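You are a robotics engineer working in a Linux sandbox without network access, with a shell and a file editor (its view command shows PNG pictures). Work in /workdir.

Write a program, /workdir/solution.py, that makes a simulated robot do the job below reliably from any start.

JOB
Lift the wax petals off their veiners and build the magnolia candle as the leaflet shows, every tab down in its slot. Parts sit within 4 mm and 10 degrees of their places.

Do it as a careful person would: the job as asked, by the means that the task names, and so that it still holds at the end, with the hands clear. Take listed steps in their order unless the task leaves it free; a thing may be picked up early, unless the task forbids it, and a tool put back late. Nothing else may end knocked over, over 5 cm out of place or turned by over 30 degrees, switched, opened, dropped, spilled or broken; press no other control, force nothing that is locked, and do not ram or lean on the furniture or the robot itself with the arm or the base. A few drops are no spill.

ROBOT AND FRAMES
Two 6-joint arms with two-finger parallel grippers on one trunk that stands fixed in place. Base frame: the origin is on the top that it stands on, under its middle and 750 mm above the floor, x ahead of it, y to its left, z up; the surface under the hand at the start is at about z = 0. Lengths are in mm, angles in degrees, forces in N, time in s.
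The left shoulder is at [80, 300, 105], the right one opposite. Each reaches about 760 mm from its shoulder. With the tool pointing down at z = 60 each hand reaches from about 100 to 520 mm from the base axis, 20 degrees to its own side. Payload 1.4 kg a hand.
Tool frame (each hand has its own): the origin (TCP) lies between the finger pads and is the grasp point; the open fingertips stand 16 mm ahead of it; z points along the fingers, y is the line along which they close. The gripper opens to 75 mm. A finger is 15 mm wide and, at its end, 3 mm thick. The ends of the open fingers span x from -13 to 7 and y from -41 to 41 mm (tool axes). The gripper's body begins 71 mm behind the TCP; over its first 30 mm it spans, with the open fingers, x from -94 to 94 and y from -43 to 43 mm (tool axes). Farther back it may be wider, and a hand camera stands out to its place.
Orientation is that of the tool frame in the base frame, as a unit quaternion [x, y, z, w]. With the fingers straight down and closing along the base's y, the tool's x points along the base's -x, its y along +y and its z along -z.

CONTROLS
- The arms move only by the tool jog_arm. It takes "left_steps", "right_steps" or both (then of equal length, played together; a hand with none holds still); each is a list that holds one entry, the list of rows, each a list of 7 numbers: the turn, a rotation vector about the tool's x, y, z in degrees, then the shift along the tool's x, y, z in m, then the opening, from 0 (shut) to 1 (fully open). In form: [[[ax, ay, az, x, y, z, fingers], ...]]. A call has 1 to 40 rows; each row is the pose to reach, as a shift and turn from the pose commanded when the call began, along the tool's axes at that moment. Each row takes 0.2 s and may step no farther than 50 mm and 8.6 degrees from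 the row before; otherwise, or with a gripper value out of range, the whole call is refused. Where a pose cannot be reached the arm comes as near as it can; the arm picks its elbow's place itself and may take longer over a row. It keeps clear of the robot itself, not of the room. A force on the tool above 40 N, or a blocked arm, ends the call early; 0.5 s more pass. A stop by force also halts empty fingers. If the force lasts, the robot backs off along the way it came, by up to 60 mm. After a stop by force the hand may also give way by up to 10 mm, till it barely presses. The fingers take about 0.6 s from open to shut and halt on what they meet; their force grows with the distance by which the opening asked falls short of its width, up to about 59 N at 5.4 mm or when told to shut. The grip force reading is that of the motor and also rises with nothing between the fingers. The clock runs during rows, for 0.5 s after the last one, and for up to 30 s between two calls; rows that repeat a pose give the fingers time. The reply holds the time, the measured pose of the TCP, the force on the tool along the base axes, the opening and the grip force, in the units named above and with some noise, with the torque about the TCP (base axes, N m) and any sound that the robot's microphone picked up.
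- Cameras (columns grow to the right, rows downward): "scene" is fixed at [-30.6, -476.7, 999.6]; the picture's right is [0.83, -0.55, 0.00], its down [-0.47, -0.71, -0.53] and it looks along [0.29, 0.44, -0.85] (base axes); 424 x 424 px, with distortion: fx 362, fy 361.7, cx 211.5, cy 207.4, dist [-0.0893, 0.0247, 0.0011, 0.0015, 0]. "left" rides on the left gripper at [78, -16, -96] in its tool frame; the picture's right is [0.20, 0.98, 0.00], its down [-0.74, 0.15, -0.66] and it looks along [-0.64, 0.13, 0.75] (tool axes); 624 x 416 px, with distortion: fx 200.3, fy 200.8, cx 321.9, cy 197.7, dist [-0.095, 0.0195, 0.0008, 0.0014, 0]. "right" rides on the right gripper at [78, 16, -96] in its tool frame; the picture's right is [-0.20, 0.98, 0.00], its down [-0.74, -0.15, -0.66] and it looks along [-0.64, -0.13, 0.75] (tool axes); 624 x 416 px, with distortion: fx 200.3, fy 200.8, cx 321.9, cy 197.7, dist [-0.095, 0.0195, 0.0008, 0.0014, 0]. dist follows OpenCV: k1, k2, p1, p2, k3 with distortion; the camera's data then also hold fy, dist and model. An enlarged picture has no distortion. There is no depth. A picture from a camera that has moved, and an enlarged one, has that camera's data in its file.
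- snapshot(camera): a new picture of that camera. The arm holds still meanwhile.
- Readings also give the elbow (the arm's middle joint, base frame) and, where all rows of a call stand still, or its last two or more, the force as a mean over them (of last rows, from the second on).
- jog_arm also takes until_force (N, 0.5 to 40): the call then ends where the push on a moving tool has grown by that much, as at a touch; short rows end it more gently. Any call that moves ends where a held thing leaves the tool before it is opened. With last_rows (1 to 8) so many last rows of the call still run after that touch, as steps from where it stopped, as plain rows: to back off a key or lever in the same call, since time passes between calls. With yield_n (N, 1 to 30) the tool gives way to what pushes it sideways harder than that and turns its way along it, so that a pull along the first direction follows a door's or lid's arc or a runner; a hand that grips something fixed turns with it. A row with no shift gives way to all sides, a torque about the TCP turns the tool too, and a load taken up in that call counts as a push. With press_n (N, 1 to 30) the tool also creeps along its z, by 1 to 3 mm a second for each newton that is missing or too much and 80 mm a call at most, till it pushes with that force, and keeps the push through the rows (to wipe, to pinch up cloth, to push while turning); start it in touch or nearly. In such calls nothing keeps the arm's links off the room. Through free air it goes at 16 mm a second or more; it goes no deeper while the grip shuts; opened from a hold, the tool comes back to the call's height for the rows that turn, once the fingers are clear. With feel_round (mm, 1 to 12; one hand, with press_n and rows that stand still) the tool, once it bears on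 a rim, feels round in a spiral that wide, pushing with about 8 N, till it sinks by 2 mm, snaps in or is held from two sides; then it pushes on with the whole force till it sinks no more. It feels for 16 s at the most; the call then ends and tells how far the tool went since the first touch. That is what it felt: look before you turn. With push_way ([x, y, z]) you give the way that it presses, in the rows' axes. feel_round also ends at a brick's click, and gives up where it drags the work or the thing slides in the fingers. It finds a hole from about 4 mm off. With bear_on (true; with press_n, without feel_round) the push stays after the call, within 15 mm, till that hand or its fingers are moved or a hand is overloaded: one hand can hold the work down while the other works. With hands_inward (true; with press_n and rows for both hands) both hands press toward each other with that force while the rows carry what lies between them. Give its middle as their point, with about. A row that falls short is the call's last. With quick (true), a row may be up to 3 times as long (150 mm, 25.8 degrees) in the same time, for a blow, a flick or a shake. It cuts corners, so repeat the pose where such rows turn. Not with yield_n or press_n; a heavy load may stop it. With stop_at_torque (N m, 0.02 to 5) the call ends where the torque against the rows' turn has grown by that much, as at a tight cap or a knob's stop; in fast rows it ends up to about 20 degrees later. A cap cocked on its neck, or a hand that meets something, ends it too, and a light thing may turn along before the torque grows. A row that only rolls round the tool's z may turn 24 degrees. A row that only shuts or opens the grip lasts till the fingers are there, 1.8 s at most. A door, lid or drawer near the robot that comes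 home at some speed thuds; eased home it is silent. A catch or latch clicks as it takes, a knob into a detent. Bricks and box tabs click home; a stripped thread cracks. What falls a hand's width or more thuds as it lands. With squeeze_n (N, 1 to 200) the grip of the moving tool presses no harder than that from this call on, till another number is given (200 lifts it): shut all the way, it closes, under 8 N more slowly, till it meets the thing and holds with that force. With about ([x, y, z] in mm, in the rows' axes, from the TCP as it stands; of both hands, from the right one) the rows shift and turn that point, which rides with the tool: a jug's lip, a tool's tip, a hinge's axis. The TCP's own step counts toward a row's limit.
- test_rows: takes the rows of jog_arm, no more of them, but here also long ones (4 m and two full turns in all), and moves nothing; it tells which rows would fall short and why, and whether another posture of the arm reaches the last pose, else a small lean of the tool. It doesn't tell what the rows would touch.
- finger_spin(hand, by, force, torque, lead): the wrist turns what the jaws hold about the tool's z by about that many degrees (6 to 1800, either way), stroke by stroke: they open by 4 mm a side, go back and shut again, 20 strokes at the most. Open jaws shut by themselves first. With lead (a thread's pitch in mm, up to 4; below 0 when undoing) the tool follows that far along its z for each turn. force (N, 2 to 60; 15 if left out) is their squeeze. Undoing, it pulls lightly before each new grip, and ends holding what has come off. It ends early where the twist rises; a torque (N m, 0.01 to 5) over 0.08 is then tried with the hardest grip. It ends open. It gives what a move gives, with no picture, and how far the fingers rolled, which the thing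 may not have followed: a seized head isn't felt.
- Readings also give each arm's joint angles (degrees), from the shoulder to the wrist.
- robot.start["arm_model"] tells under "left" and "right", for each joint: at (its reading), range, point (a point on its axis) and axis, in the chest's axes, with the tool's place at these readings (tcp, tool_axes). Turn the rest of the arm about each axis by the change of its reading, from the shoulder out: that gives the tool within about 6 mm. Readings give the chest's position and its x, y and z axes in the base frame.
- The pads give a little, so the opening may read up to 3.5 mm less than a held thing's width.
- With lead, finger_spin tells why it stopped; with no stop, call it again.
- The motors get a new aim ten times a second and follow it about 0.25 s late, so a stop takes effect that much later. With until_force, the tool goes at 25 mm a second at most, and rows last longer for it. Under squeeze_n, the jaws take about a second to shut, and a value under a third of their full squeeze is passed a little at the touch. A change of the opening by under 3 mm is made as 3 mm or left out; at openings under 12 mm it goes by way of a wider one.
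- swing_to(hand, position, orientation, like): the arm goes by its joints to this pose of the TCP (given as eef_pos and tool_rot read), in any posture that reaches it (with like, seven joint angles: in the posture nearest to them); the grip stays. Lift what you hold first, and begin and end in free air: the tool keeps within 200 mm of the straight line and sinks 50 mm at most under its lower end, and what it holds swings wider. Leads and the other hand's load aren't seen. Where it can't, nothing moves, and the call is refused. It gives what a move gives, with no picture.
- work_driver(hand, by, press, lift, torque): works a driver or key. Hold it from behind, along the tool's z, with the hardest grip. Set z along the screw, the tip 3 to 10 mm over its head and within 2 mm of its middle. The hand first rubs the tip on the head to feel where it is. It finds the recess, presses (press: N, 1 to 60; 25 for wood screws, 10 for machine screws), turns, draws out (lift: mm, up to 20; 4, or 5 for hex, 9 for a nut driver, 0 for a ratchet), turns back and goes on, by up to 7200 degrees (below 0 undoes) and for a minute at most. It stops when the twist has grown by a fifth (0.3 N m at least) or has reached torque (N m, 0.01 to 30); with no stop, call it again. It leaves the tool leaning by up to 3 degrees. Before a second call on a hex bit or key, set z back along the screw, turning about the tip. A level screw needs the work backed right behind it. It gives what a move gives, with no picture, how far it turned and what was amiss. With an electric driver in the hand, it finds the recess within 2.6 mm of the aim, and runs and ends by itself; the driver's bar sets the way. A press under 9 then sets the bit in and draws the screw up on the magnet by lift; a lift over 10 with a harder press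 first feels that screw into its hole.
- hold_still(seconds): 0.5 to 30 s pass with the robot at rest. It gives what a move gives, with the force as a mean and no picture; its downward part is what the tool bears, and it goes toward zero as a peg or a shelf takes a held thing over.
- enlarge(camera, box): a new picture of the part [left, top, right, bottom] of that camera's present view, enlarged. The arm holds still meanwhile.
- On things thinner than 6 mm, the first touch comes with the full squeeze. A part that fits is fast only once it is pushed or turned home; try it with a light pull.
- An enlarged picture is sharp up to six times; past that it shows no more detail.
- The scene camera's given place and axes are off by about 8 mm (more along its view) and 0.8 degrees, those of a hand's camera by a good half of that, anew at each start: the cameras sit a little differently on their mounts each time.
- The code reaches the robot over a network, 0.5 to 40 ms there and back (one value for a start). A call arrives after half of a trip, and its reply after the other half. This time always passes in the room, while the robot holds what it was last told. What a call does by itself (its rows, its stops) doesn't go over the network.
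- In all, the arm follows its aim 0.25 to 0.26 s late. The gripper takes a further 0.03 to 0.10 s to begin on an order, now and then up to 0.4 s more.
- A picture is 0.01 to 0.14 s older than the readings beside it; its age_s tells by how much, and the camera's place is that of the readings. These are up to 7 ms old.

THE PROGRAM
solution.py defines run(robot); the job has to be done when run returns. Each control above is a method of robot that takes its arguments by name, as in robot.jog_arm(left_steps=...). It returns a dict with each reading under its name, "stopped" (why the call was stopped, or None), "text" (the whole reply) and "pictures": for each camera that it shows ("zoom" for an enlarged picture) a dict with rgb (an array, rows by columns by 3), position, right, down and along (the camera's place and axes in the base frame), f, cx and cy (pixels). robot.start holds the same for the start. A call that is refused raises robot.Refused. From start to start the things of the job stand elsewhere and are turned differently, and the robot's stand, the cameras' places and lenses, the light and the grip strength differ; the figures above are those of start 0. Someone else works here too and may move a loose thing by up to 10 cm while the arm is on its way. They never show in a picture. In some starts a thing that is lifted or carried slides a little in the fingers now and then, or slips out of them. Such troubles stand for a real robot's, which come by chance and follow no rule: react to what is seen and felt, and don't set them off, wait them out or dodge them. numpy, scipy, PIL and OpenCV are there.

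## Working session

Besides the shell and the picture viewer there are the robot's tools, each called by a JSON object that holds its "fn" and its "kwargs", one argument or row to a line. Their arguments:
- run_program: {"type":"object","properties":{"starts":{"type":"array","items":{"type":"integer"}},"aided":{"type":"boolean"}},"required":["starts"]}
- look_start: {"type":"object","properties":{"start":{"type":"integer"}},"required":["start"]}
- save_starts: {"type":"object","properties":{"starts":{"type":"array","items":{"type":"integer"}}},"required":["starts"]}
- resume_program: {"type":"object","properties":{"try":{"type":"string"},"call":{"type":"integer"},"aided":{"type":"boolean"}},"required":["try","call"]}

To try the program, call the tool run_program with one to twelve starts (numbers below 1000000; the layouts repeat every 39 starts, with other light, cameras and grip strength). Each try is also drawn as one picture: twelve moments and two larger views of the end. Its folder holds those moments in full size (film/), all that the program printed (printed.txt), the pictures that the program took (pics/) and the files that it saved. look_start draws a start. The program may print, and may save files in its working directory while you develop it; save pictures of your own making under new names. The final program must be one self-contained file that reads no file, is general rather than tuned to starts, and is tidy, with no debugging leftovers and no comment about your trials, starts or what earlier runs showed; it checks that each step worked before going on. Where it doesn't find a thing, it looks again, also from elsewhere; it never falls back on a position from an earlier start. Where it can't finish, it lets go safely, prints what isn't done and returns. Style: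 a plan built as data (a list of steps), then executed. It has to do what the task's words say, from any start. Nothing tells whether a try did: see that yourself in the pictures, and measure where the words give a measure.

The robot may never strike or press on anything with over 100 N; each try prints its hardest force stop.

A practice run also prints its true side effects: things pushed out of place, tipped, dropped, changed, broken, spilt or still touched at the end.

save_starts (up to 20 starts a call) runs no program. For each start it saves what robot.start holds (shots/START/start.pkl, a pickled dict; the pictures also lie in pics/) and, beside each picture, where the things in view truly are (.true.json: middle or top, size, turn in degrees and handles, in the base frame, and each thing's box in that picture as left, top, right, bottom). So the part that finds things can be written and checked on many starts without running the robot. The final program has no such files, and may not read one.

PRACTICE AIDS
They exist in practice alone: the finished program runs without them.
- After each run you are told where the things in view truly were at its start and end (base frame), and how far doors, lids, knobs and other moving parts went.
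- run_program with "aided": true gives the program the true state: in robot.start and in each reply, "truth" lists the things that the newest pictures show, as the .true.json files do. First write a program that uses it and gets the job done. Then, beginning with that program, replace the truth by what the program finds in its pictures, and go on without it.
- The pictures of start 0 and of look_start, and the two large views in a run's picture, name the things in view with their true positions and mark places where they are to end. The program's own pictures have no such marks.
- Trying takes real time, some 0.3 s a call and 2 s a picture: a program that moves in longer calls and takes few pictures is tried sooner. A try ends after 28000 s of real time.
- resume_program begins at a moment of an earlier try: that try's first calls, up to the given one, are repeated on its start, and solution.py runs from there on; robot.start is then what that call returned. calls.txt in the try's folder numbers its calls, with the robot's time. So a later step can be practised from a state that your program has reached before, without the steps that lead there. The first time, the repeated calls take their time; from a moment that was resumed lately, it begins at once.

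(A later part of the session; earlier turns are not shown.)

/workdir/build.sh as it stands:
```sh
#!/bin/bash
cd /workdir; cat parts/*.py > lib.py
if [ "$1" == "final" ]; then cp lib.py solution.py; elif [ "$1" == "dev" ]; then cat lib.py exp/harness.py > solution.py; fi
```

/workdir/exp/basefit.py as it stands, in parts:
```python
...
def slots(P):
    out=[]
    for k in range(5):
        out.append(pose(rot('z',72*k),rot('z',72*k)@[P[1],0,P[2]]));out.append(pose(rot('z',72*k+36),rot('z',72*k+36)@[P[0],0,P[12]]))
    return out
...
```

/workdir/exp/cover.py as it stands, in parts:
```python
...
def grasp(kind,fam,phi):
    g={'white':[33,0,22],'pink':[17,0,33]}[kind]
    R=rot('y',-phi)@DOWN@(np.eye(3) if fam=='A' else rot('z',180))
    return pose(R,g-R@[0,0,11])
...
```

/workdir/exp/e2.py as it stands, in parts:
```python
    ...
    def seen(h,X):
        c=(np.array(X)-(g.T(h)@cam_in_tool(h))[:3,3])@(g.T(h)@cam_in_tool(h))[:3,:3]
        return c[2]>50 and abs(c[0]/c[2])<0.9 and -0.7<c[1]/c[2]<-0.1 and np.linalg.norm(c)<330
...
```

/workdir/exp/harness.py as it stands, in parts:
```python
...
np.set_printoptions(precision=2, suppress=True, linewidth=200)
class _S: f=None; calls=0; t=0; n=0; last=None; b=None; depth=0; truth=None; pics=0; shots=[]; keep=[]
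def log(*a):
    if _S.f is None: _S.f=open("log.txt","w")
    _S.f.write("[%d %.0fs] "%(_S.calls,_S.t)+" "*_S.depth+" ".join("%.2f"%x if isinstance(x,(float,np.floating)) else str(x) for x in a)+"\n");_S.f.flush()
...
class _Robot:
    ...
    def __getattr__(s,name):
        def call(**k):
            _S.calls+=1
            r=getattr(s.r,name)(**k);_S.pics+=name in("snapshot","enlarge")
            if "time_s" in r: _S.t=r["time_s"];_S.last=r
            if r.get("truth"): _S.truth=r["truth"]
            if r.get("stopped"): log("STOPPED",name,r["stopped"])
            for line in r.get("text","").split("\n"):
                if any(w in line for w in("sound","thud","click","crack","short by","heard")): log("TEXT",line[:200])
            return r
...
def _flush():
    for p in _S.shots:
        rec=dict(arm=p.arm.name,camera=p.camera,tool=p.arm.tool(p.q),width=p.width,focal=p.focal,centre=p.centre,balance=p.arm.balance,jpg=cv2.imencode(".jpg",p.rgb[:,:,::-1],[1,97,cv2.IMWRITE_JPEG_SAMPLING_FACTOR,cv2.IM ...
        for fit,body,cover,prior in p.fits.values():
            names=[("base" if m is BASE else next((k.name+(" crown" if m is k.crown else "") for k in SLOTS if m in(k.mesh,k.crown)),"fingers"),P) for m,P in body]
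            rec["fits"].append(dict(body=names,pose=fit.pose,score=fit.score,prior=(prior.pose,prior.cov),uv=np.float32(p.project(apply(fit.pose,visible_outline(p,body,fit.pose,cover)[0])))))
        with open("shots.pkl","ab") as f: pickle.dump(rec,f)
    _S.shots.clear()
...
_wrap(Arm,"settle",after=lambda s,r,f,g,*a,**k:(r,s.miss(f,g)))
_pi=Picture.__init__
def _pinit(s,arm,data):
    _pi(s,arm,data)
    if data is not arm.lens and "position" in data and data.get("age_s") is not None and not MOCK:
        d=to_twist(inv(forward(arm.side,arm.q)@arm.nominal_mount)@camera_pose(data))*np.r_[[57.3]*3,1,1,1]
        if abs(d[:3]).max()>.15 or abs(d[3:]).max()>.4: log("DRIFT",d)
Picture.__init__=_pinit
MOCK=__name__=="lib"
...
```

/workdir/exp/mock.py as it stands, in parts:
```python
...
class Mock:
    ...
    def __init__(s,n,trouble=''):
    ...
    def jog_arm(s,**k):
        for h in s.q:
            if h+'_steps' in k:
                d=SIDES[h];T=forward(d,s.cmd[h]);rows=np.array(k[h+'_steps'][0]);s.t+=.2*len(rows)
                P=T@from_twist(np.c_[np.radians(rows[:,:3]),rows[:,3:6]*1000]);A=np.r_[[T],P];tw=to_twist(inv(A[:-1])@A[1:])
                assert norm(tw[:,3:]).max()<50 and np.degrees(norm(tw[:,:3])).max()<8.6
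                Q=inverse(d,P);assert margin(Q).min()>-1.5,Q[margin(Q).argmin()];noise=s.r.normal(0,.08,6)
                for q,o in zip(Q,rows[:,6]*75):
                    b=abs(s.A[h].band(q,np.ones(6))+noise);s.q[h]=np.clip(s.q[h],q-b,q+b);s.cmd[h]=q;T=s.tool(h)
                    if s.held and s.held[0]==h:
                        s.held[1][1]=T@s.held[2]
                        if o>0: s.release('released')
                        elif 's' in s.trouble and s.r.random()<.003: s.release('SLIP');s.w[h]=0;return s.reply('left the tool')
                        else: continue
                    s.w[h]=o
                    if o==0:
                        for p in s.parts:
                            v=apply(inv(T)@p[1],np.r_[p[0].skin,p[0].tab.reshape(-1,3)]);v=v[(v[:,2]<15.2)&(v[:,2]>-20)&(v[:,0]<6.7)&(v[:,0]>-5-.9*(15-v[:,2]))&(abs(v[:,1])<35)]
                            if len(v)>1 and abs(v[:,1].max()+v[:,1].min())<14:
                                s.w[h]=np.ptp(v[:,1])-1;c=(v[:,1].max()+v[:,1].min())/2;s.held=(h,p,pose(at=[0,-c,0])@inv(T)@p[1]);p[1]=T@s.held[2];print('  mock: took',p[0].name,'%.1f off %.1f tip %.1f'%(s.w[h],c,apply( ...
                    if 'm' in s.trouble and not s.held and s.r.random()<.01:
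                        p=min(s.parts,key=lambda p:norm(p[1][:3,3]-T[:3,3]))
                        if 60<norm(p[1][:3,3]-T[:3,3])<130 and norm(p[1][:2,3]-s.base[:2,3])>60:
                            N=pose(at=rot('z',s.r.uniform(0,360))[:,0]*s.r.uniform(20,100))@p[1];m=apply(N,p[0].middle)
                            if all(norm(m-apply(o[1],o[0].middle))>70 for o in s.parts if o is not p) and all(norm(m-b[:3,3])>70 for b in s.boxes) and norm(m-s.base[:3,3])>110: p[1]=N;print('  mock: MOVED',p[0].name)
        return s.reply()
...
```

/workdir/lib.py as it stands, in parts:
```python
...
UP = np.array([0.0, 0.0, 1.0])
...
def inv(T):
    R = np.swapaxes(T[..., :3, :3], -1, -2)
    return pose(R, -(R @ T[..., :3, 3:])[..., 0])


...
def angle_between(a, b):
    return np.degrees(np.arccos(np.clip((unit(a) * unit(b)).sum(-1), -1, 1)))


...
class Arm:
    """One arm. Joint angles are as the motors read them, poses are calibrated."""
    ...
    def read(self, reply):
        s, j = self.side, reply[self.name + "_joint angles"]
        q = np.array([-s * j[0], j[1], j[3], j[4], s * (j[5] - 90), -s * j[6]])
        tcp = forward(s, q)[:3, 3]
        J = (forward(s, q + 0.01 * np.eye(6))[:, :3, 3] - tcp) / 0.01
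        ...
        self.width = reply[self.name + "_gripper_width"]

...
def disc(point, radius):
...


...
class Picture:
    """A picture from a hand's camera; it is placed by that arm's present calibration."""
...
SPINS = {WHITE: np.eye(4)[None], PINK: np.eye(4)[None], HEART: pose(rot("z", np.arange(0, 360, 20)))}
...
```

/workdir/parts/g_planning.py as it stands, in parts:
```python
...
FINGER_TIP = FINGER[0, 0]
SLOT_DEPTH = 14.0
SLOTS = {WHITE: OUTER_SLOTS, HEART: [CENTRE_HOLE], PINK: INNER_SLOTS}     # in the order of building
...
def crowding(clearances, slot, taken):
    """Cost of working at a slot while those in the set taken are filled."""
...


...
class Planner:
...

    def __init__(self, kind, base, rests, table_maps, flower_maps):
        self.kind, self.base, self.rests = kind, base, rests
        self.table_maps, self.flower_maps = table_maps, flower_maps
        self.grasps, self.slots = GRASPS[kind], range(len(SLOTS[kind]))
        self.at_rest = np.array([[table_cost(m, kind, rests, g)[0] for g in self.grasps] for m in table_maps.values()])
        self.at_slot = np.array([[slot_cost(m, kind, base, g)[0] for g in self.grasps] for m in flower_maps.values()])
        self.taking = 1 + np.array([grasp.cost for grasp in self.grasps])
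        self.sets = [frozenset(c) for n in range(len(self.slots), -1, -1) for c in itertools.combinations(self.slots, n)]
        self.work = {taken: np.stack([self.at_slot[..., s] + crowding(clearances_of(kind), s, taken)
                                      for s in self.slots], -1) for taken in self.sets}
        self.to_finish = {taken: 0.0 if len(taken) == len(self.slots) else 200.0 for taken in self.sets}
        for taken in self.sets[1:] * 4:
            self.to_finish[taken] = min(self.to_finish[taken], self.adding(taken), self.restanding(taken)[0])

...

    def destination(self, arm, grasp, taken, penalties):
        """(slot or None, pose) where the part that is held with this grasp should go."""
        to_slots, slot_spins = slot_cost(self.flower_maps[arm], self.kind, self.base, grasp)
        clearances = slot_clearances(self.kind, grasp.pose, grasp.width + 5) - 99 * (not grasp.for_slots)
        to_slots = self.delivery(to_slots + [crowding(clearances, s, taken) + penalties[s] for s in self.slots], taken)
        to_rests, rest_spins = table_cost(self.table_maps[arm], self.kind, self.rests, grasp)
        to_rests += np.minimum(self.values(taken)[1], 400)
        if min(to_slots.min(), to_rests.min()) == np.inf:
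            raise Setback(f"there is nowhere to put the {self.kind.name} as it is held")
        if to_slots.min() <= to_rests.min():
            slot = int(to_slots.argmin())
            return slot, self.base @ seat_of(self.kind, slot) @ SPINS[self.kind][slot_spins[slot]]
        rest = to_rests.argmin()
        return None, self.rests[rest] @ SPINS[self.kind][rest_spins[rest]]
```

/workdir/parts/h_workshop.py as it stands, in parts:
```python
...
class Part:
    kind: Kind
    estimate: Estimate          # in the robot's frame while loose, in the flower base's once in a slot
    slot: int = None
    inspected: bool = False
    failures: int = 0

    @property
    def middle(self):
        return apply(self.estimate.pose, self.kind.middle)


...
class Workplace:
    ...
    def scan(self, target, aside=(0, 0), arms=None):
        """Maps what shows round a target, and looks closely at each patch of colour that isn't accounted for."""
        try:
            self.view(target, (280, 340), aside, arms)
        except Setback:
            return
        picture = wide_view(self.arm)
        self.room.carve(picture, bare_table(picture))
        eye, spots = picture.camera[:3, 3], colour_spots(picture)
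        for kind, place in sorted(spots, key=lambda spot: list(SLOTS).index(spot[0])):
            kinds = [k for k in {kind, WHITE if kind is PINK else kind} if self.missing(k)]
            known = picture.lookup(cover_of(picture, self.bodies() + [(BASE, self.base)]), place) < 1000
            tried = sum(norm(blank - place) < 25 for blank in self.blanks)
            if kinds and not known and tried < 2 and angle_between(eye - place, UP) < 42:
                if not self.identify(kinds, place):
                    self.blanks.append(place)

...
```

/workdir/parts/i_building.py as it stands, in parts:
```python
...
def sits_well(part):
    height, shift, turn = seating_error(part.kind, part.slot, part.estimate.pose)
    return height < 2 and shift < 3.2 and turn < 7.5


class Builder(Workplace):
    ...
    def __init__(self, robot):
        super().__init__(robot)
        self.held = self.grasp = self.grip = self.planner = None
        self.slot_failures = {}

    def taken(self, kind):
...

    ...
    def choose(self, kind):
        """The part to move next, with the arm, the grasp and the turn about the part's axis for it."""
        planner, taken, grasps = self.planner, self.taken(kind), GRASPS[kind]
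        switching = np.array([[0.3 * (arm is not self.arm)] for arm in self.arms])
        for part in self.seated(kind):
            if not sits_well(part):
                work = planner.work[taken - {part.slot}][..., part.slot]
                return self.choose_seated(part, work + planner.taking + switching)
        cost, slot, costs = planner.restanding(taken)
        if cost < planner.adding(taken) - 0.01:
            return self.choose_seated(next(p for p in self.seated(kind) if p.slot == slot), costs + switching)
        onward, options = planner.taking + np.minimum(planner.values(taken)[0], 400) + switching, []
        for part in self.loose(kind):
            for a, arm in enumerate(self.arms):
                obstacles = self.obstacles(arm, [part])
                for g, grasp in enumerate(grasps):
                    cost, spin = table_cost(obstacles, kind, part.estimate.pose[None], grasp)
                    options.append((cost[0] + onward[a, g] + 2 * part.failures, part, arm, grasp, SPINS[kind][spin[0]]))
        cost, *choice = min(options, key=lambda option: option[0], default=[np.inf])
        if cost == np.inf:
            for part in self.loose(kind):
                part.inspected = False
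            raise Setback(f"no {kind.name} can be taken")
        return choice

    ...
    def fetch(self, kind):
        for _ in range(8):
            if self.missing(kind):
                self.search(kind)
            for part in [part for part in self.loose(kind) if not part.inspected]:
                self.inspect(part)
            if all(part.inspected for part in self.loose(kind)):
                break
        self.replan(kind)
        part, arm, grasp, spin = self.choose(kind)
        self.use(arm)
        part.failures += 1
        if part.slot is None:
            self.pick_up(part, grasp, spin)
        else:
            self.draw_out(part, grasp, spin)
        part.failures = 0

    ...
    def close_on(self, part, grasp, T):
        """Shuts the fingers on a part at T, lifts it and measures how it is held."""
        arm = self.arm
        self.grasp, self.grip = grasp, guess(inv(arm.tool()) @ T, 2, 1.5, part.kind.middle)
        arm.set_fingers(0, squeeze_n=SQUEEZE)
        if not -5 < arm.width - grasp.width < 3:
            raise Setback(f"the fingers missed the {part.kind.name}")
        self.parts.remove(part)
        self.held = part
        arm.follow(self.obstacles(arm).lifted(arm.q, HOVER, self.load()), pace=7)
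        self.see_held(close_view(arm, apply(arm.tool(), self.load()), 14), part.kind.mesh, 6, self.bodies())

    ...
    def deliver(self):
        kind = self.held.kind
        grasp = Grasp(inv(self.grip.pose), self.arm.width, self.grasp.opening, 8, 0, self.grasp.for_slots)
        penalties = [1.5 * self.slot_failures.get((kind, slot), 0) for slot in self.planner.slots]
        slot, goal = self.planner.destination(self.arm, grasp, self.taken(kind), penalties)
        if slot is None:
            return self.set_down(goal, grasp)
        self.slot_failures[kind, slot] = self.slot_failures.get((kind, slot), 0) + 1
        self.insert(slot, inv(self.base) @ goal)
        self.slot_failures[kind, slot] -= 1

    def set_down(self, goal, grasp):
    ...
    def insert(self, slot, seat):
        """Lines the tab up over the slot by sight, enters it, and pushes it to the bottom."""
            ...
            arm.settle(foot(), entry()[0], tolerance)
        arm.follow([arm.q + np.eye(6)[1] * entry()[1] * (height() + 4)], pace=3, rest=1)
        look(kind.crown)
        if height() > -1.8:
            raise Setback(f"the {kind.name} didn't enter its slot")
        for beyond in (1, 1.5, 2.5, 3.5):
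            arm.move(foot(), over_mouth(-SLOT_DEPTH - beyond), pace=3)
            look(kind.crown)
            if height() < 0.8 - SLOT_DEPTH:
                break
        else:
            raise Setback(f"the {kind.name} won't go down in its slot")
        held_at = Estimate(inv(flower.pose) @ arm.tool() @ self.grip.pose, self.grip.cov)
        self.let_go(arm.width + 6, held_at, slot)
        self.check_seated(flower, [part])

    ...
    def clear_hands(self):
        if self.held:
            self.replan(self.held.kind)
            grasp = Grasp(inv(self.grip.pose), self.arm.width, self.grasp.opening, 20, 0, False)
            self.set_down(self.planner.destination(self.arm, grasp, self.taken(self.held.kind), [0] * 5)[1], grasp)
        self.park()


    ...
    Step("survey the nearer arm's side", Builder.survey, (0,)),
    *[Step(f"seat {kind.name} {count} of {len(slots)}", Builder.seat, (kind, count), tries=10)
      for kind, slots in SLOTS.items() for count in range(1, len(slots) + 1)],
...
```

View /workdir/v/s.png

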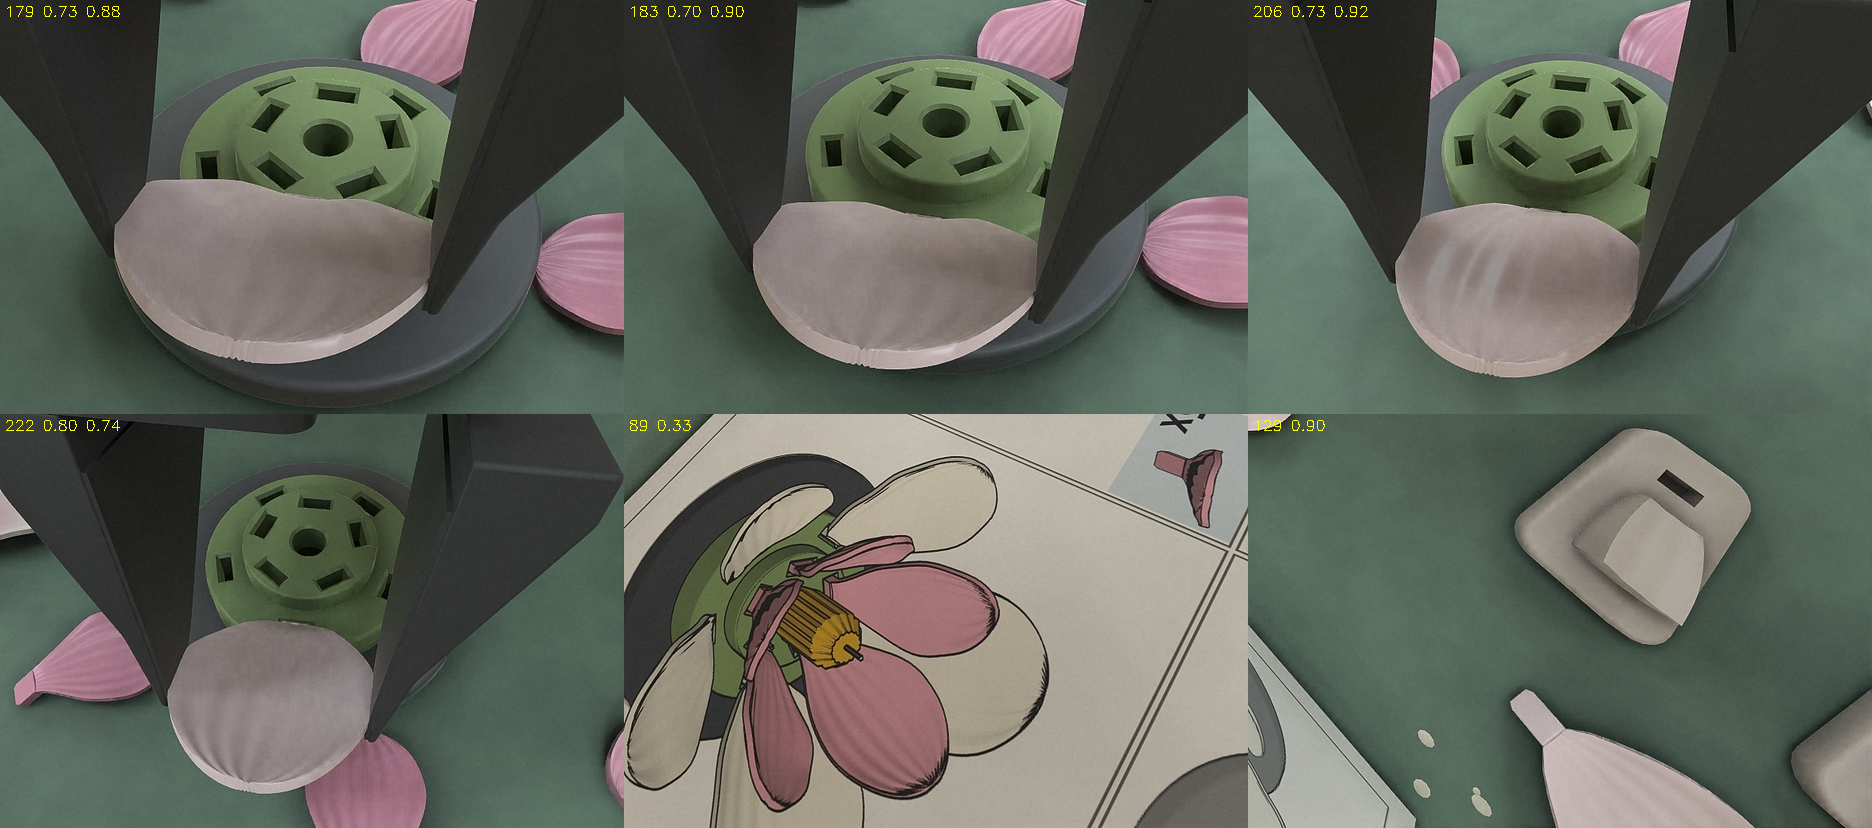

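```bash
cd /workdir && python3 - <<'E'
p='parts/g_planning.py';s=open(p).read()
s=s.replace("SLOT_DEPTH = 14.0","SLOT_DEPTH = 11.7")
s=s.replace('''    def __init__(self, kind, base, rests, table_maps, flower_maps):
        self.kind, self.base, self.rests = kind, base, rests''','''    def __init__(self, kind, base, rests, table_maps, flower_maps):
        self.kind, self.base, self.rests = kind, base, rests''')
s=s.replace('''    def destination(self, arm, grasp, taken, penalties):
        """(slot or None, pose) where the part that is held with this grasp should go."""''','''    def destination(self, arm, grasp, taken, missed):
        """(slot or None, pose) where the part should go that is held with this grasp and has missed those slots."""''')
s=s.replace("crowding(clearances, s, taken) + penalties[s] for s in self.slots], taken)","crowding(clearances, s, taken) + 0.7 * missed.count(s) ** 2\n                                             for s in self.slots], taken)")
open(p,'w').write(s)
p='parts/i_building.py';s=open(p).read()
s=s.replace('''        self.slot_failures = {}
''','''        self.missed = []
''')
s=s.replace('''        penalties = [1.5 * self.slot_failures.get((kind, slot), 0) for slot in self.planner.slots]
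        slot, goal = self.planner.destination(self.arm, grasp, self.taken(kind), penalties)
''','''        slot, goal = self.planner.destination(self.arm, grasp, self.taken(kind), self.missed)
''')
s=s.replace('''        self.slot_failures[kind, slot] = self.slot_failures.get((kind, slot), 0) + 1
        self.insert(slot, inv(self.base) @ goal)
        self.slot_failures[kind, slot] -= 1
''','''        self.missed.append(slot)
        self.insert(slot, inv(self.base) @ goal)
''')
s=s.replace("self.held = part\n","self.held, self.missed = part, []\n").replace("[0] * 5)[1]","[])[1]")
s=s.replace("if height() < 0.8 - SLOT_DEPTH:","if height() < 1 - SLOT_DEPTH:")
s=s.replace("return height < 2 and shift < 3.2 and turn < 7.5","return height < 1.8 and shift < 4 and turn < 8.5")
s=s.replace('''        for _ in range(8):
            if not self.held and len''','''        for _ in range(6):
            if not self.held and len''').replace("tries=10","tries=8")
open(p,'w').write(s)
p='parts/h_workshop.py';s=open(p).read()
s=s.replace('''            if kinds and not known and tried < 2 and angle_between(eye - place, UP) < 42:''','''            on_table = (self.room.seen[disc(place, 60)] == 0).mean() > 0.15
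            if kinds and on_table and not known and tried < 2 and angle_between(eye - place, UP) < 42:''')
open(p,'w').write(s)
p='exp/harness.py';s=open(p).read()
s=s.replace("            _S.calls+=1\n","            _S.calls+=1\n            if _S.calls>LIMIT: raise RuntimeError('call limit')\n")
s=s.replace("class _S:","LIMIT=800\nclass _S:")
s=s.replace('''rec=dict(arm=p.arm.name,''','''rec=dict(q=p.q,offsets=p.arm.offsets,mount=p.arm.mount,way=p.way,command=p.command,arm=p.arm.name,''')
a=s.index("    if data is not arm.lens");b=s.index("Picture.__init__=_pinit")
s=s[:a]+"    s.way=_S.way.get(arm.name,np.zeros(6)).copy();s.command=arm.command\n"+s[b:]
s=s.replace("_pi=Picture.__init__","""_S.way={}
_rd=Arm.read
def _read(s,r):
    q=getattr(s,"q",None);_rd(s,r)
    if q is not None:
        w=_S.way.setdefault(s.name,np.zeros(6));w[:]=np.clip(w+s.q-q,-.5,.5)
Arm.read=_read
_pi=Picture.__init__""")
open(p,'w').write(s)
E
./build.sh dev; rm -f /tmp/mock/*; time python3 exp/mock.py - 1 | tail -12; grep -B6 -m1 PRINT /tmp/mock/log.txt | cut -c1-170
```

```text
  mock: took white petal 55.3 off -0.3 tip 3.6
  mock: seated white petal 2 [-1.44 -0.17  1.08]
seat white petal 5 of 5: the fingers missed the white petal
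seat white petal 5 of 5: the fingers missed the white petal
seat white petal 5 of 5: the fingers missed the white petal
seat white petal 5 of 5: the fingers missed the white petal
seat white petal 5 of 5: the fingers missed the white petal
seat white petal 5 of 5: the fingers missed the white petal
seat white petal 5 of 5: the fingers missed the white petal
seat white petal 5 of 5: the fingers missed the white petal
Not done: seat white petal 5 of 5; seat heart 1 of 1; seat pink petal 1 of 5; seat pink petal 2 of 5; seat pink petal 3 of 5; seat pink petal 4 of 5; seat pink petal 5 of 5
1 sim 463 calls 314 pics 125 cpu 19 [335. 245.]
[217 300s] fetch white petal cpu 17 pics 100
[217 300s]  choose -> white petal None [434.14 251.31  12.31] left A phi 69 side -18 at [ -0.94  -2.26 -11.3 ] TAB left 1.1
[219 303s]  measure -> True 0.98 [433.92 251.79  11.54] yaw -52 tilt 39.4 roll -0.1 low -0.13
[221 305s]  measure -> True 0.95 [433.9  251.82  11.52] yaw -52 tilt 39.4 roll -0.1 low -0.16
[223 307s]  settle -> True [ 0.43 -0.12 -0.13  0.22  0.48  0.41]
[223 307s]  close_on [  4.  28.  93.  59. -36.  51.] A phi 69 side -18 at [-3.02 -2.8  -8.29] F [0. 0. 0.]
[224 309s] PRINT seat white petal 5 of 5: the fingers missed the white petal
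real	0m21.017s
user	0m21.454s
sys	0m0.160s
```

```bash
cd /workdir && python3 - <<'E'
p='parts/h_workshop.py';s=open(p).read()
s=s.replace("    failures: int = 0\n","    failed: list = field(default_factory=list)      # grasps that didn't get hold of it\n")
open(p,'w').write(s)
p='parts/i_building.py';s=open(p).read()
s=s.replace('''                    options.append((cost[0] + onward[a, g] + 2 * part.failures, part, arm, grasp, SPINS[kind][spin[0]]))''','''                    doubt = sum(0.5 + (other.for_slots == grasp.for_slots) + (other is grasp) for other in part.failed)
                    options.append((cost[0] + onward[a, g] + doubt, part, arm, grasp, SPINS[kind][spin[0]]))''')
s=s.replace("        part.failures += 1\n","        part.failed.append(grasp)\n").replace("part.failures = 0","part.failed.clear()")
open(p,'w').write(s)
p='exp/mock.py';s=open(p).read()
s=s.replace("p[0].tab.reshape(-1,3)]","np.linspace(p[0].tab[1],p[0].tab[-1],12).reshape(-1,3)]")
open(p,'w').write(s)
E
./build.sh dev; rm -f /tmp/mock/*; time python3 exp/mock.py - 1 | tail -12; grep -B6 -m1 PRINT /tmp/mock/log.txt | cut -c1-170
```

```text
  mock: seated pink petal 2 [-0.87 -0.57 -0.36]
  mock: took pink petal 38.9 off 0.6 tip 1.6
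  mock: seated pink petal 0 [ 0.46 -0.65  0.41]
  mock: took pink petal 38.9 off 0.2 tip 1.1
  mock: seated pink petal 4 [ 0.99 -0.3  -0.13]
seat pink petal 4 of 5: the pink petal isn't where it was
  mock: took pink petal 38.9 off 0.0 tip 1.2
  mock: seated pink petal 1 [0.03 1.16 0.22]
  mock: took pink petal 38.9 off 0.5 tip 0.9
  mock: seated pink petal 3 [-1.64 -0.38  0.13]
The magnolia candle is built.
1 sim 578 calls 432 pics 184 cpu 26 [335. 245.]
[217 300s] fetch white petal cpu 18 pics 100
[217 300s]  choose -> white petal None [434.14 251.31  12.31] left A phi 69 side -18 at [ -0.94  -2.26 -11.3 ] TAB left 1.1
[219 303s]  measure -> True 0.98 [433.92 251.79  11.54] yaw -52 tilt 39.4 roll -0.1 low -0.13
[221 305s]  measure -> True 0.95 [433.9  251.82  11.52] yaw -52 tilt 39.4 roll -0.1 low -0.16
[223 307s]  settle -> True [ 0.43 -0.12 -0.13  0.22  0.48  0.41]
[223 307s]  close_on [  4.  28.  93.  59. -36.  51.] A phi 69 side -18 at [-3.02 -2.8  -8.29] F [0. 0. 0.]
[224 309s] PRINT seat white petal 5 of 5: the fingers missed the white petal
real	0m29.355s
user	0m29.791s
sys	0m0.192s
```

{"fn": "run_program", "kwargs": {
  "starts": [0,3,5,8],
  "aided": true
}}

```text
start 0: the program ran to its end; ended at 822 s after 549 calls; force stops 0; side effects: none; picture: runs/015_start0/film.png
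truly, at the start (base frame, mm): large white petal middle [193.0, 114.0, 2.0], turned 24.0 degrees; large white petal middle [171.0, 290.0, 5.0], turned 96.0 degrees; large white petal middle [296.0, 485.0, 2.0], turned -126.0 degrees; large white petal middle [479.0, 293.0, 2.0], turned 84.0 degrees; large white petal middle [463.0, 111.0, 2.0], turned 150.0 degrees; small pink petal middle [456.0, -45.0, 2.0], turned -165.0 degrees; small pink petal middle [242.0, 24.0, 2.0], turned 12.0 degrees; small pink petal middle [253.0, -343.0, 2.0], turned 84.0 degrees; small pink petal middle [338.0, -51.0, 2.0], turned 81.0 degrees; small pink petal middle [153.0, -120.0, 2.0], turned 80.0 degrees; yellow candle heart middle [501.0, -409.0, 26.0], turned 30.0 degrees; peg block middle [395.0, -325.0, 8.0], turned -90.0 degrees; large casting veiner middle [399.0, 330.0, 19.0], turned 0.0 degrees; large casting veiner middle [399.0, 245.0, 19.0], turned 0.0 degrees; small casting veiner middle [392.0, -240.0, 22.0], turned 0.0 degrees; small casting veiner middle [267.0, -295.0, 22.0], turned 0.0 degrees
truly, at the end (base frame, mm): large white petal middle [385.0, 81.0, 39.0], turned 36.0 degrees; large white petal middle [186.0, 100.0, 2.0], turned -122.0 degrees; large white petal middle [274.0, 45.0, 39.0], turned -180.0 degrees; large white petal middle [385.0, 9.0, 39.0], turned -36.0 degrees; large white petal middle [316.0, 103.0, 39.0], turned 108.0 degrees; small pink petal middle [456.0, -45.0, 2.0], turned -165.0 degrees; small pink petal middle [242.0, 24.0, 2.0], turned 12.0 degrees; small pink petal middle [253.0, -343.0, 2.0], turned 84.0 degrees; small pink petal middle [338.0, -51.0, 2.0], turned 81.0 degrees; small pink petal middle [153.0, -120.0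, 2.0], turned 80.0 degrees; yellow candle heart middle [501.0, -409.0, 26.0], turned 30.0 degrees; large casting veiner middle [274.0, 385.0, 19.0], turned 0.0 degrees; small casting veiner middle [267.0, -295.0, 22.0], turned 0.0 degrees; large casting veiner middle [215.0, 300.0, 19.0], turned -12.0 degrees; small casting veiner middle [267.0, -210.0, 22.0], turned 0.0 degrees; peg block middle [395.0, -325.0, 8.0], turned -90.0 degrees
seat white petal 3 of 5: the white petal didn't enter its slot
seat white petal 3 of 5: the white petal won't go down in its slot
seat white petal 3 of 5: the white petal didn't enter its slot
seat white petal 3 of 5: the white petal didn't enter its slot
seat white petal 3 of 5: the white petal won't go down in its slot
seat white petal 3 of 5: the white petal didn't enter its slot
seat white petal 5 of 5: the white petal can't be made out between the fingers
seat white petal 5 of 5: the white petal can't be made out between the fingers
seat white petal 5 of 5: the white petal isn't where it was
seat white petal 5 of 5: the white petal didn't enter its slot
seat white petal 5 of 5: the white petal didn't enter its slot
seat white petal 5 of 5: the white petal didn't enter its slot
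seat white petal 5 of 5: the white petal didn't enter its slot
seat white petal 5 of 5: the white petal didn't enter its slot
Not done: seat white petal 5 of 5; seat heart 1 of 1; seat pink petal 1 of 5; seat pink petal 2 of 5; seat pink petal 3 of 5; seat pink petal 4 of 5; seat pink petal 5 of 5

start 3: the program ran to its end; ended at 1159 s after 789 calls; force stops 0; side effects: none; picture: runs/015_start3/film.png
truly, at the start (base frame, mm): large white petal middle [273.0, 126.0, 27.0], turned 3.0 degrees; large white petal middle [240.0, 209.0, 27.0], turned -7.0 degrees; large white petal middle [374.0, 338.0, 2.0], turned 60.0 degrees; large white petal middle [212.0, 13.0, 2.0], turned 121.0 degrees; large white petal middle [463.0, -27.0, 2.0], turned -77.0 degrees; small pink petal middle [460.0, -370.0, 2.0], turned -167.0 degrees; small pink petal middle [465.0, -146.0, 2.0], turned 95.0 degrees; small pink petal middle [353.0, -173.0, 2.0], turned -171.0 degrees; small pink petal middle [197.0, -372.0, 2.0], turned -104.0 degrees; small pink petal middle [181.0, -95.0, 2.0], turned 79.0 degrees; yellow candle heart middle [445.0, -284.0, 26.0], turned -85.0 degrees; small casting veiner middle [392.0, -255.0, 22.0], turned 0.0 degrees; small casting veiner middle [392.0, -340.0, 22.0], turned 0.0 degrees; large casting veiner middle [399.0, 230.0, 19.0], turned 0.0 degrees; large casting veiner middle [274.0, 285.0, 19.0], turned 0.0 degrees; small casting veiner middle [267.0, -310.0, 22.0], turned 0.0 degrees
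truly, at the end (base frame, mm): large white petal middle [316.0, -113.0, 39.0], turned -108.0 degrees; large white petal middle [273.0, -55.0, 39.0], turned -180.0 degrees; large white petal middle [385.0, -91.0, 39.0], turned -36.0 degrees; large white petal middle [316.0, 3.0, 39.0], turned 108.0 degrees; large white petal middle [385.0, -19.0, 39.0], turned 36.0 degrees; small pink petal middle [306.0, -76.0, 52.0], turned -144.0 degrees; small pink petal middle [371.0, -55.0, 52.0], turned 0.0 degrees; small pink petal middle [306.0, -34.0, 52.0], turned 144.0 degrees; small pink petal middle [346.0, -21.0, 52.0], turned 72.0 degrees; small pink petal middle [346.0, -89.0, 52.0], turned -72.0 degrees; yellow candle heart middle [335.0, -55.0, 50.0], turned -47.0 degrees; small casting veiner middle [267.0, -395.0, 22.0], turned 0.0 degrees; large casting veiner middle [274.0, 285.0, 19.0], turned 0.0 degrees; small casting veiner middle [267.0, -310.0, 22.0], turned 0.0 degrees; large casting veiner middle [239.0, 216.0, 19.0], turned -1.0 degrees; peg block middle [395.0, -425.0, 8.0], turned -90.0 degrees
seat white petal 2 of 5: the white petal didn't enter its slot
seat white petal 2 of 5: the white petal didn't enter its slot
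seat white petal 5 of 5: the white petal didn't enter its slot
seat pink petal 2 of 5: the pink petal didn't enter its slot
seat pink petal 2 of 5: the pink petal didn't enter its slot
seat pink petal 3 of 5: the fingers missed the pink petal
seat pink petal 3 of 5: the fingers missed the pink petal
seat pink petal 3 of 5: the fingers missed the pink petal
seat pink petal 4 of 5: the pink petal isn't where it was
seat pink petal 5 of 5: the fingers missed the pink petal
seat pink petal 5 of 5: the pink petal didn't enter its slot
The magnolia candle is built.

start 5: the program ran to its end; ended at 935 s after 640 calls; force stops 0; side effects: none; picture: runs/015_start5/film.png
truly, at the start (base frame, mm): large white petal middle [323.0, -38.0, 2.0], turned -121.0 degrees; large white petal middle [303.0, 92.0, 27.0], turned 2.0 degrees; large white petal middle [505.0, 156.0, 2.0], turned 166.0 degrees; large white petal middle [116.0, 147.0, 2.0], turned 93.0 degrees; large white petal middle [167.0, 11.0, 2.0], turned 158.0 degrees; small pink petal middle [343.0, -283.0, 2.0], turned -166.0 degrees; small pink petal middle [540.0, -510.0, 2.0], turned 148.0 degrees; small pink petal middle [142.0, -473.0, 2.0], turned 121.0 degrees; small pink petal middle [428.0, -601.0, 2.0], turned 162.0 degrees; small pink petal middle [544.0, -401.0, 2.0], turned 108.0 degrees; yellow candle heart middle [335.0, -435.0, 26.0], turned -33.0 degrees; small casting veiner middle [267.0, -495.0, 22.0], turned 0.0 degrees; large casting veiner middle [274.0, 185.0, 19.0], turned 0.0 degrees; large casting veiner middle [399.0, 130.0, 19.0], turned 0.0 degrees; small casting veiner middle [267.0, -410.0, 22.0], turned 0.0 degrees; large casting veiner middle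 [293.0, 92.0, 19.0], turned 2.0 degrees
truly, at the end (base frame, mm): large white petal middle [316.0, -214.0, 39.0], turned -108.0 degrees; large white petal middle [385.0, -191.0, 39.0], turned -36.0 degrees; large white petal middle [385.0, -119.0, 39.0], turned 36.0 degrees; large white petal middle [273.0, -155.0, 39.0], turned -180.0 degrees; large white petal middle [316.0, -97.0, 39.0], turned 108.0 degrees; small pink petal middle [306.0, -134.0, 52.0], turned 144.0 degrees; small pink petal middle [346.0, -121.0, 52.0], turned 72.0 degrees; small pink petal middle [306.0, -176.0, 52.0], turned -144.0 degrees; small pink petal middle [346.0, -189.0, 52.0], turned -72.0 degrees; small pink petal middle [371.0, -155.0, 52.0], turned 0.0 degrees; yellow candle heart middle [335.0, -155.0, 50.0], turned -149.0 degrees; large casting veiner middle [274.0, 185.0, 19.0], turned 0.0 degrees; small casting veiner middle [267.0, -495.0, 22.0], turned 0.0 degrees; small casting veiner middle [267.0, -410.0, 22.0], turned 0.0 degrees; small casting veiner middle [267.0, -325.0, 22.0], turned 0.0 degrees; large casting veiner middle [293.0, 91.0, 19.0], turned 3.0 degrees
seat white petal 3 of 5: the white petal didn't enter its slot
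seat white petal 4 of 5: the right arm stopped short: stopped in row 9 (right hand): the held thing left the tool; the commanded pose is now the measured one
seat white petal 4 of 5: the right arm stopped short: stopped in row 7 (right hand): the held thing left the tool; the commanded pose is now the measured one
seat white petal 4 of 5: the white petal didn't enter its slot
seat white petal 5 of 5: the left arm stopped short: None
The magnolia candle is built.

start 8: the program ran to its end; ended at 861 s after 546 calls; force stops 0; side effects: none; picture: runs/015_start8/film.png
truly, at the start (base frame, mm): large white petal middle [460.0, -46.0, 2.0], turned -4.0 degrees; large white petal middle [284.0, 100.0, 27.0], turned 0.0 degrees; large white petal middle [148.0, 3.0, 2.0], turned -128.0 degrees; large white petal middle [466.0, 47.0, 9.0], turned -178.0 degrees; large white petal middle [405.0, 167.0, 6.0], turned 59.0 degrees; small pink petal middle [170.0, -188.0, 2.0], turned -173.0 degrees; small pink petal middle [477.0, -255.0, 2.0], turned 20.0 degrees; small pink petal middle [280.0, -576.0, 2.0], turned 153.0 degrees; small pink petal middle [186.0, -504.0, 2.0], turned 83.0 degrees; small pink petal middle [334.0, -248.0, 2.0], turned 63.0 degrees; yellow candle heart middle [125.0, -478.0, 26.0], turned -159.0 degrees; small casting veiner middle [392.0, -355.0, 22.0], turned 0.0 degrees; small casting veiner middle [267.0, -325.0, 22.0], turned 0.0 degrees; large casting veiner middle [439.0, 152.0, 19.0], turned -29.0 degrees; small casting veiner middle [392.0, -440.0, 22.0], turned 0.0 degrees; flower base middle [335.0, -155.0, 18.0], turned -90.0 degrees
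truly, at the end (base frame, mm): large white petal middle [385.0, -119.0, 39.0], turned 36.0 degrees; large white petal middle [385.0, -191.0, 39.0], turned -36.0 degrees; large white petal middle [315.0, -213.0, 39.0], turned -108.0 degrees; large white petal middle [316.0, -97.0, 39.0], turned 108.0 degrees; large white petal middle [273.0, -155.0, 39.0], turned 180.0 degrees; small pink petal middle [136.0, -101.0, 10.0], turned -129.0 degrees; small pink petal middle [371.0, -155.0, 52.0], turned 0.0 degrees; small pink petal middle [346.0, -189.0, 52.0], turned -72.0 degrees; small pink petal middle [306.0, -134.0, 52.0], turned 144.0 degrees; small pink petal middle [346.0, -121.0, 52.0], turned 72.0 degrees; yellow candle heart middle [335.0, -155.0, 50.0], turned -141.0 degrees; large casting veiner middle [274.0, 185.0, 19.0], turned 0.0 degrees; small casting veiner middle [267.0, -495.0, 22.0], turned 0.0 degrees; small casting veiner middle [267.0, -410.0, 22.0], turned 0.0 degrees; small casting veiner middle [267.0, -325.0, 22.0], turned 0.0 degrees; large casting veiner middle [274.0, 100.0, 19.0], turned 0.0 degrees
seat pink petal 1 of 5: no free way for the right arm
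seat pink petal 4 of 5: the pink petal isn't where it was
seat pink petal 4 of 5: the pink petal isn't where it was
seat pink petal 4 of 5: the pink petal isn't where it was
seat pink petal 5 of 5: the pink petal isn't where it was
seat pink petal 5 of 5: no free way for the right arm
seat pink petal 5 of 5: no free way for the right arm
seat pink petal 5 of 5: the pink petal isn't where it was
seat pink petal 5 of 5: the pink petal isn't where it was
seat pink petal 5 of 5: the pink petal isn't where it was
seat pink petal 5 of 5: the pink petal isn't where it was
seat pink petal 5 of 5: the pink petal isn't where it was
Not done: seat pink petal 5 of 5
```

```bash
cd /workdir; for s in 0 3 5 8; do tail -1 runs/015_start$s/log.txt; done; grep -h check_seated runs/015_start[35]/log.txt | cut -c1-150; cat > ins.sh <<'E'
#!/bin/bash
# ins.sh RUN from to
awk -v a=$2 -v b=$3 '{n=substr($1,2)+0; if(n>=a&&n<=b)print}' /workdir/runs/$1/log.txt | sed 's/ [0-9]*s\]/]/;s/see_held ->/H/;s/see_flower ->/Fl/;s/  */ /g' | cut -c1-${W:-150}
E
chmod +x ins.sh; grep -n PRINT runs/015_start0/log.txt | cut -c1-90
```

```text
[549 822s] END cpu 32 pics 199
[789 1159s] END cpu 48 pics 260
[640 935s] END cpu 36 pics 221
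[546 861s] END cpu 44 pics 208
[158 268s]  check_seated -> white petal 1 0.93 [1.   2.26 3.95] yaw -0 tilt 3.9 roll 0.0 true [316.0, 3.0, 39.0] yaw 108.0 tilt 4
[210 323s]  check_seated -> white petal 2 0.78 [0.75 1.49 2.24] yaw -0 tilt 2.2 roll -0.5 true [273.0, -55.0, 39.0] yaw 180.0 tilt 4
[240 362s]  check_seated -> white petal 3 0.60 [0.26 1.89 2.82] yaw -1 tilt 2.7 roll -0.3 true [316.0, -113.0, 39.0] yaw -108.0 tilt 4
[265 400s]  check_seated -> white petal 4 0.71 [-0.21  2.25  3.5 ] yaw 0 tilt 3.5 roll 0.2 true [385.0, -91.0, 39.0] yaw -36.0 tilt 4
[332 493s]  check_seated -> white petal 0 0.89 [0.67 1.86 4.12] yaw -0 tilt 4.1 roll -0.1 true [385.0, -19.0, 39.0] yaw 36.0 tilt 4
[361 530s]  check_seated -> heart 0 0.59 [-0.43  0.52  1.74] yaw 40 tilt 0.3 roll -1.7 true [335.0, -55.0, 50.0] yaw -47.0 tilt 0
[403 591s]  check_seated -> pink petal 1 0.80 [-0.07  2.64  2.54] yaw 1 tilt 2.5 roll 0.3 true [346.0, -21.0, 52.0] yaw 72.0 tilt 4
[487 708s]  check_seated -> pink petal 4 0.54 [-0.39  1.44  1.54] yaw -1 tilt 1.2 roll -0.6 true [346.0, -89.0, 52.0] yaw -72.0 tilt 4
[522 754s]  check_seated -> pink petal 3 0.30 [0.18 1.98 0.91] yaw 0 tilt 0.8 roll -0.1 true [306.0, -77.0, 52.0] yaw -144.0 tilt 4
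[645 942s]  check_seated -> pink petal 0 0.89 [-0.74  2.55  1.58] yaw 1 tilt 1.4 roll 0.0 true [371.0, -55.0, 52.0] yaw 0.0 tilt 4
[696 1027s]  check_seated -> pink petal 2 0.76 [0.27 2.23 4.02] yaw -0 tilt 4.0 roll 0.1 true [306.0, -34.0, 52.0] yaw 144.0 tilt 4
[787 1152s]  check_seated -> pink petal 4 0.58 [-0.36  1.87  2.14] yaw -1 tilt 1.9 roll -0.1 true [346.0, -89.0, 52.0] yaw -72.0 tilt 4
[158 251s]  check_seated -> white petal 3 0.93 [0.47 2.24 3.78] yaw 0 tilt 3.8 roll -0.2 true [316.0, -214.0, 39.0] yaw -108.0 tilt 4
[190 288s]  check_seated -> white petal 1 0.89 [0.23 2.51 4.23] yaw -0 tilt 4.2 roll 0.2 true [316.0, -97.0, 39.0] yaw 108.0 tilt 4
[236 338s]  check_seated -> white petal 4 0.81 [-0.22  2.58  3.56] yaw 0 tilt 3.6 roll -0.3 true [385.0, -191.0, 39.0] yaw -36.0 tilt 4
[330 482s]  check_seated -> white petal 0 0.89 [0.04 2.48 4.06] yaw -0 tilt 4.1 roll -0.0 true [385.0, -119.0, 39.0] yaw 36.0 tilt 4
[386 563s]  check_seated -> white petal 2 0.92 [0.83 2.11 3.7 ] yaw 0 tilt 3.7 roll 0.1 true [273.0, -155.0, 39.0] yaw 180.0 tilt 4
[411 599s]  check_seated -> heart 0 0.54 [-0.15  0.26  0.45] yaw -120 tilt 0.1 roll -0.4 true [335.0, -155.0, 50.0] yaw -149.0 tilt 0
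[447 655s]  check_seated -> pink petal 2 0.75 [-0.52  2.56  4.47] yaw -0 tilt 4.5 roll 0.2 true [306.0, -134.0, 52.0] yaw 144.0 tilt 4
[477 693s]  check_seated -> pink petal 4 0.69 [-0.3   2.84  4.88] yaw -0 tilt 4.9 roll -0.4 true [346.0, -189.0, 52.0] yaw -72.0 tilt 4
[535 776s]  check_seated -> pink petal 3 0.63 [-0.19  2.43  4.51] yaw 0 tilt 4.5 roll -0.4 true [306.0, -176.0, 52.0] yaw -144.0 tilt 4
[590 856s]  check_seated -> pink petal 1 0.86 [-0.8   2.7   2.67] yaw 1 tilt 2.4 roll 0.6 true [346.0, -121.0, 52.0] yaw 72.0 tilt 4
[639 930s]  check_seated -> pink petal 0 0.83 [-0.53  2.54  2.98] yaw 1 tilt 2.7 roll 0.6 true [371.0, -155.0, 52.0] yaw 0.0 tilt 4
120:[223 358s] PRINT seat white petal 3 of 5: the white petal didn't enter its slot
145:[250 388s] PRINT seat white petal 3 of 5: the white petal won't go down in its slot
166:[278 435s] PRINT seat white petal 3 of 5: the white petal didn't enter its slot
177:[287 444s] PRINT seat white petal 3 of 5: the white petal didn't enter its slot
196:[305 465s] PRINT seat white petal 3 of 5: the white petal won't go down in its slot
220:[337 513s] PRINT seat white petal 3 of 5: the white petal didn't enter its slot
280:[417 630s] PRINT seat white petal 5 of 5: the white petal can't be made out between th
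284:[420 633s] PRINT seat white petal 5 of 5: the white petal can't be made out between th
293:[433 658s] PRINT seat white petal 5 of 5: the white petal isn't where it was
312:[459 694s] PRINT seat white petal 5 of 5: the white petal didn't enter its slot
333:[484 732s] PRINT seat white petal 5 of 5: the white petal didn't enter its slot
347:[496 743s] PRINT seat white petal 5 of 5: the white petal didn't enter its slot
374:[528 790s] PRINT seat white petal 5 of 5: the white petal didn't enter its slot
388:[542 803s] PRINT seat white petal 5 of 5: the white petal didn't enter its slot
392:[549 822s] PRINT Not done: seat white petal 5 of 5; seat heart 1 of 1; seat pink petal
```

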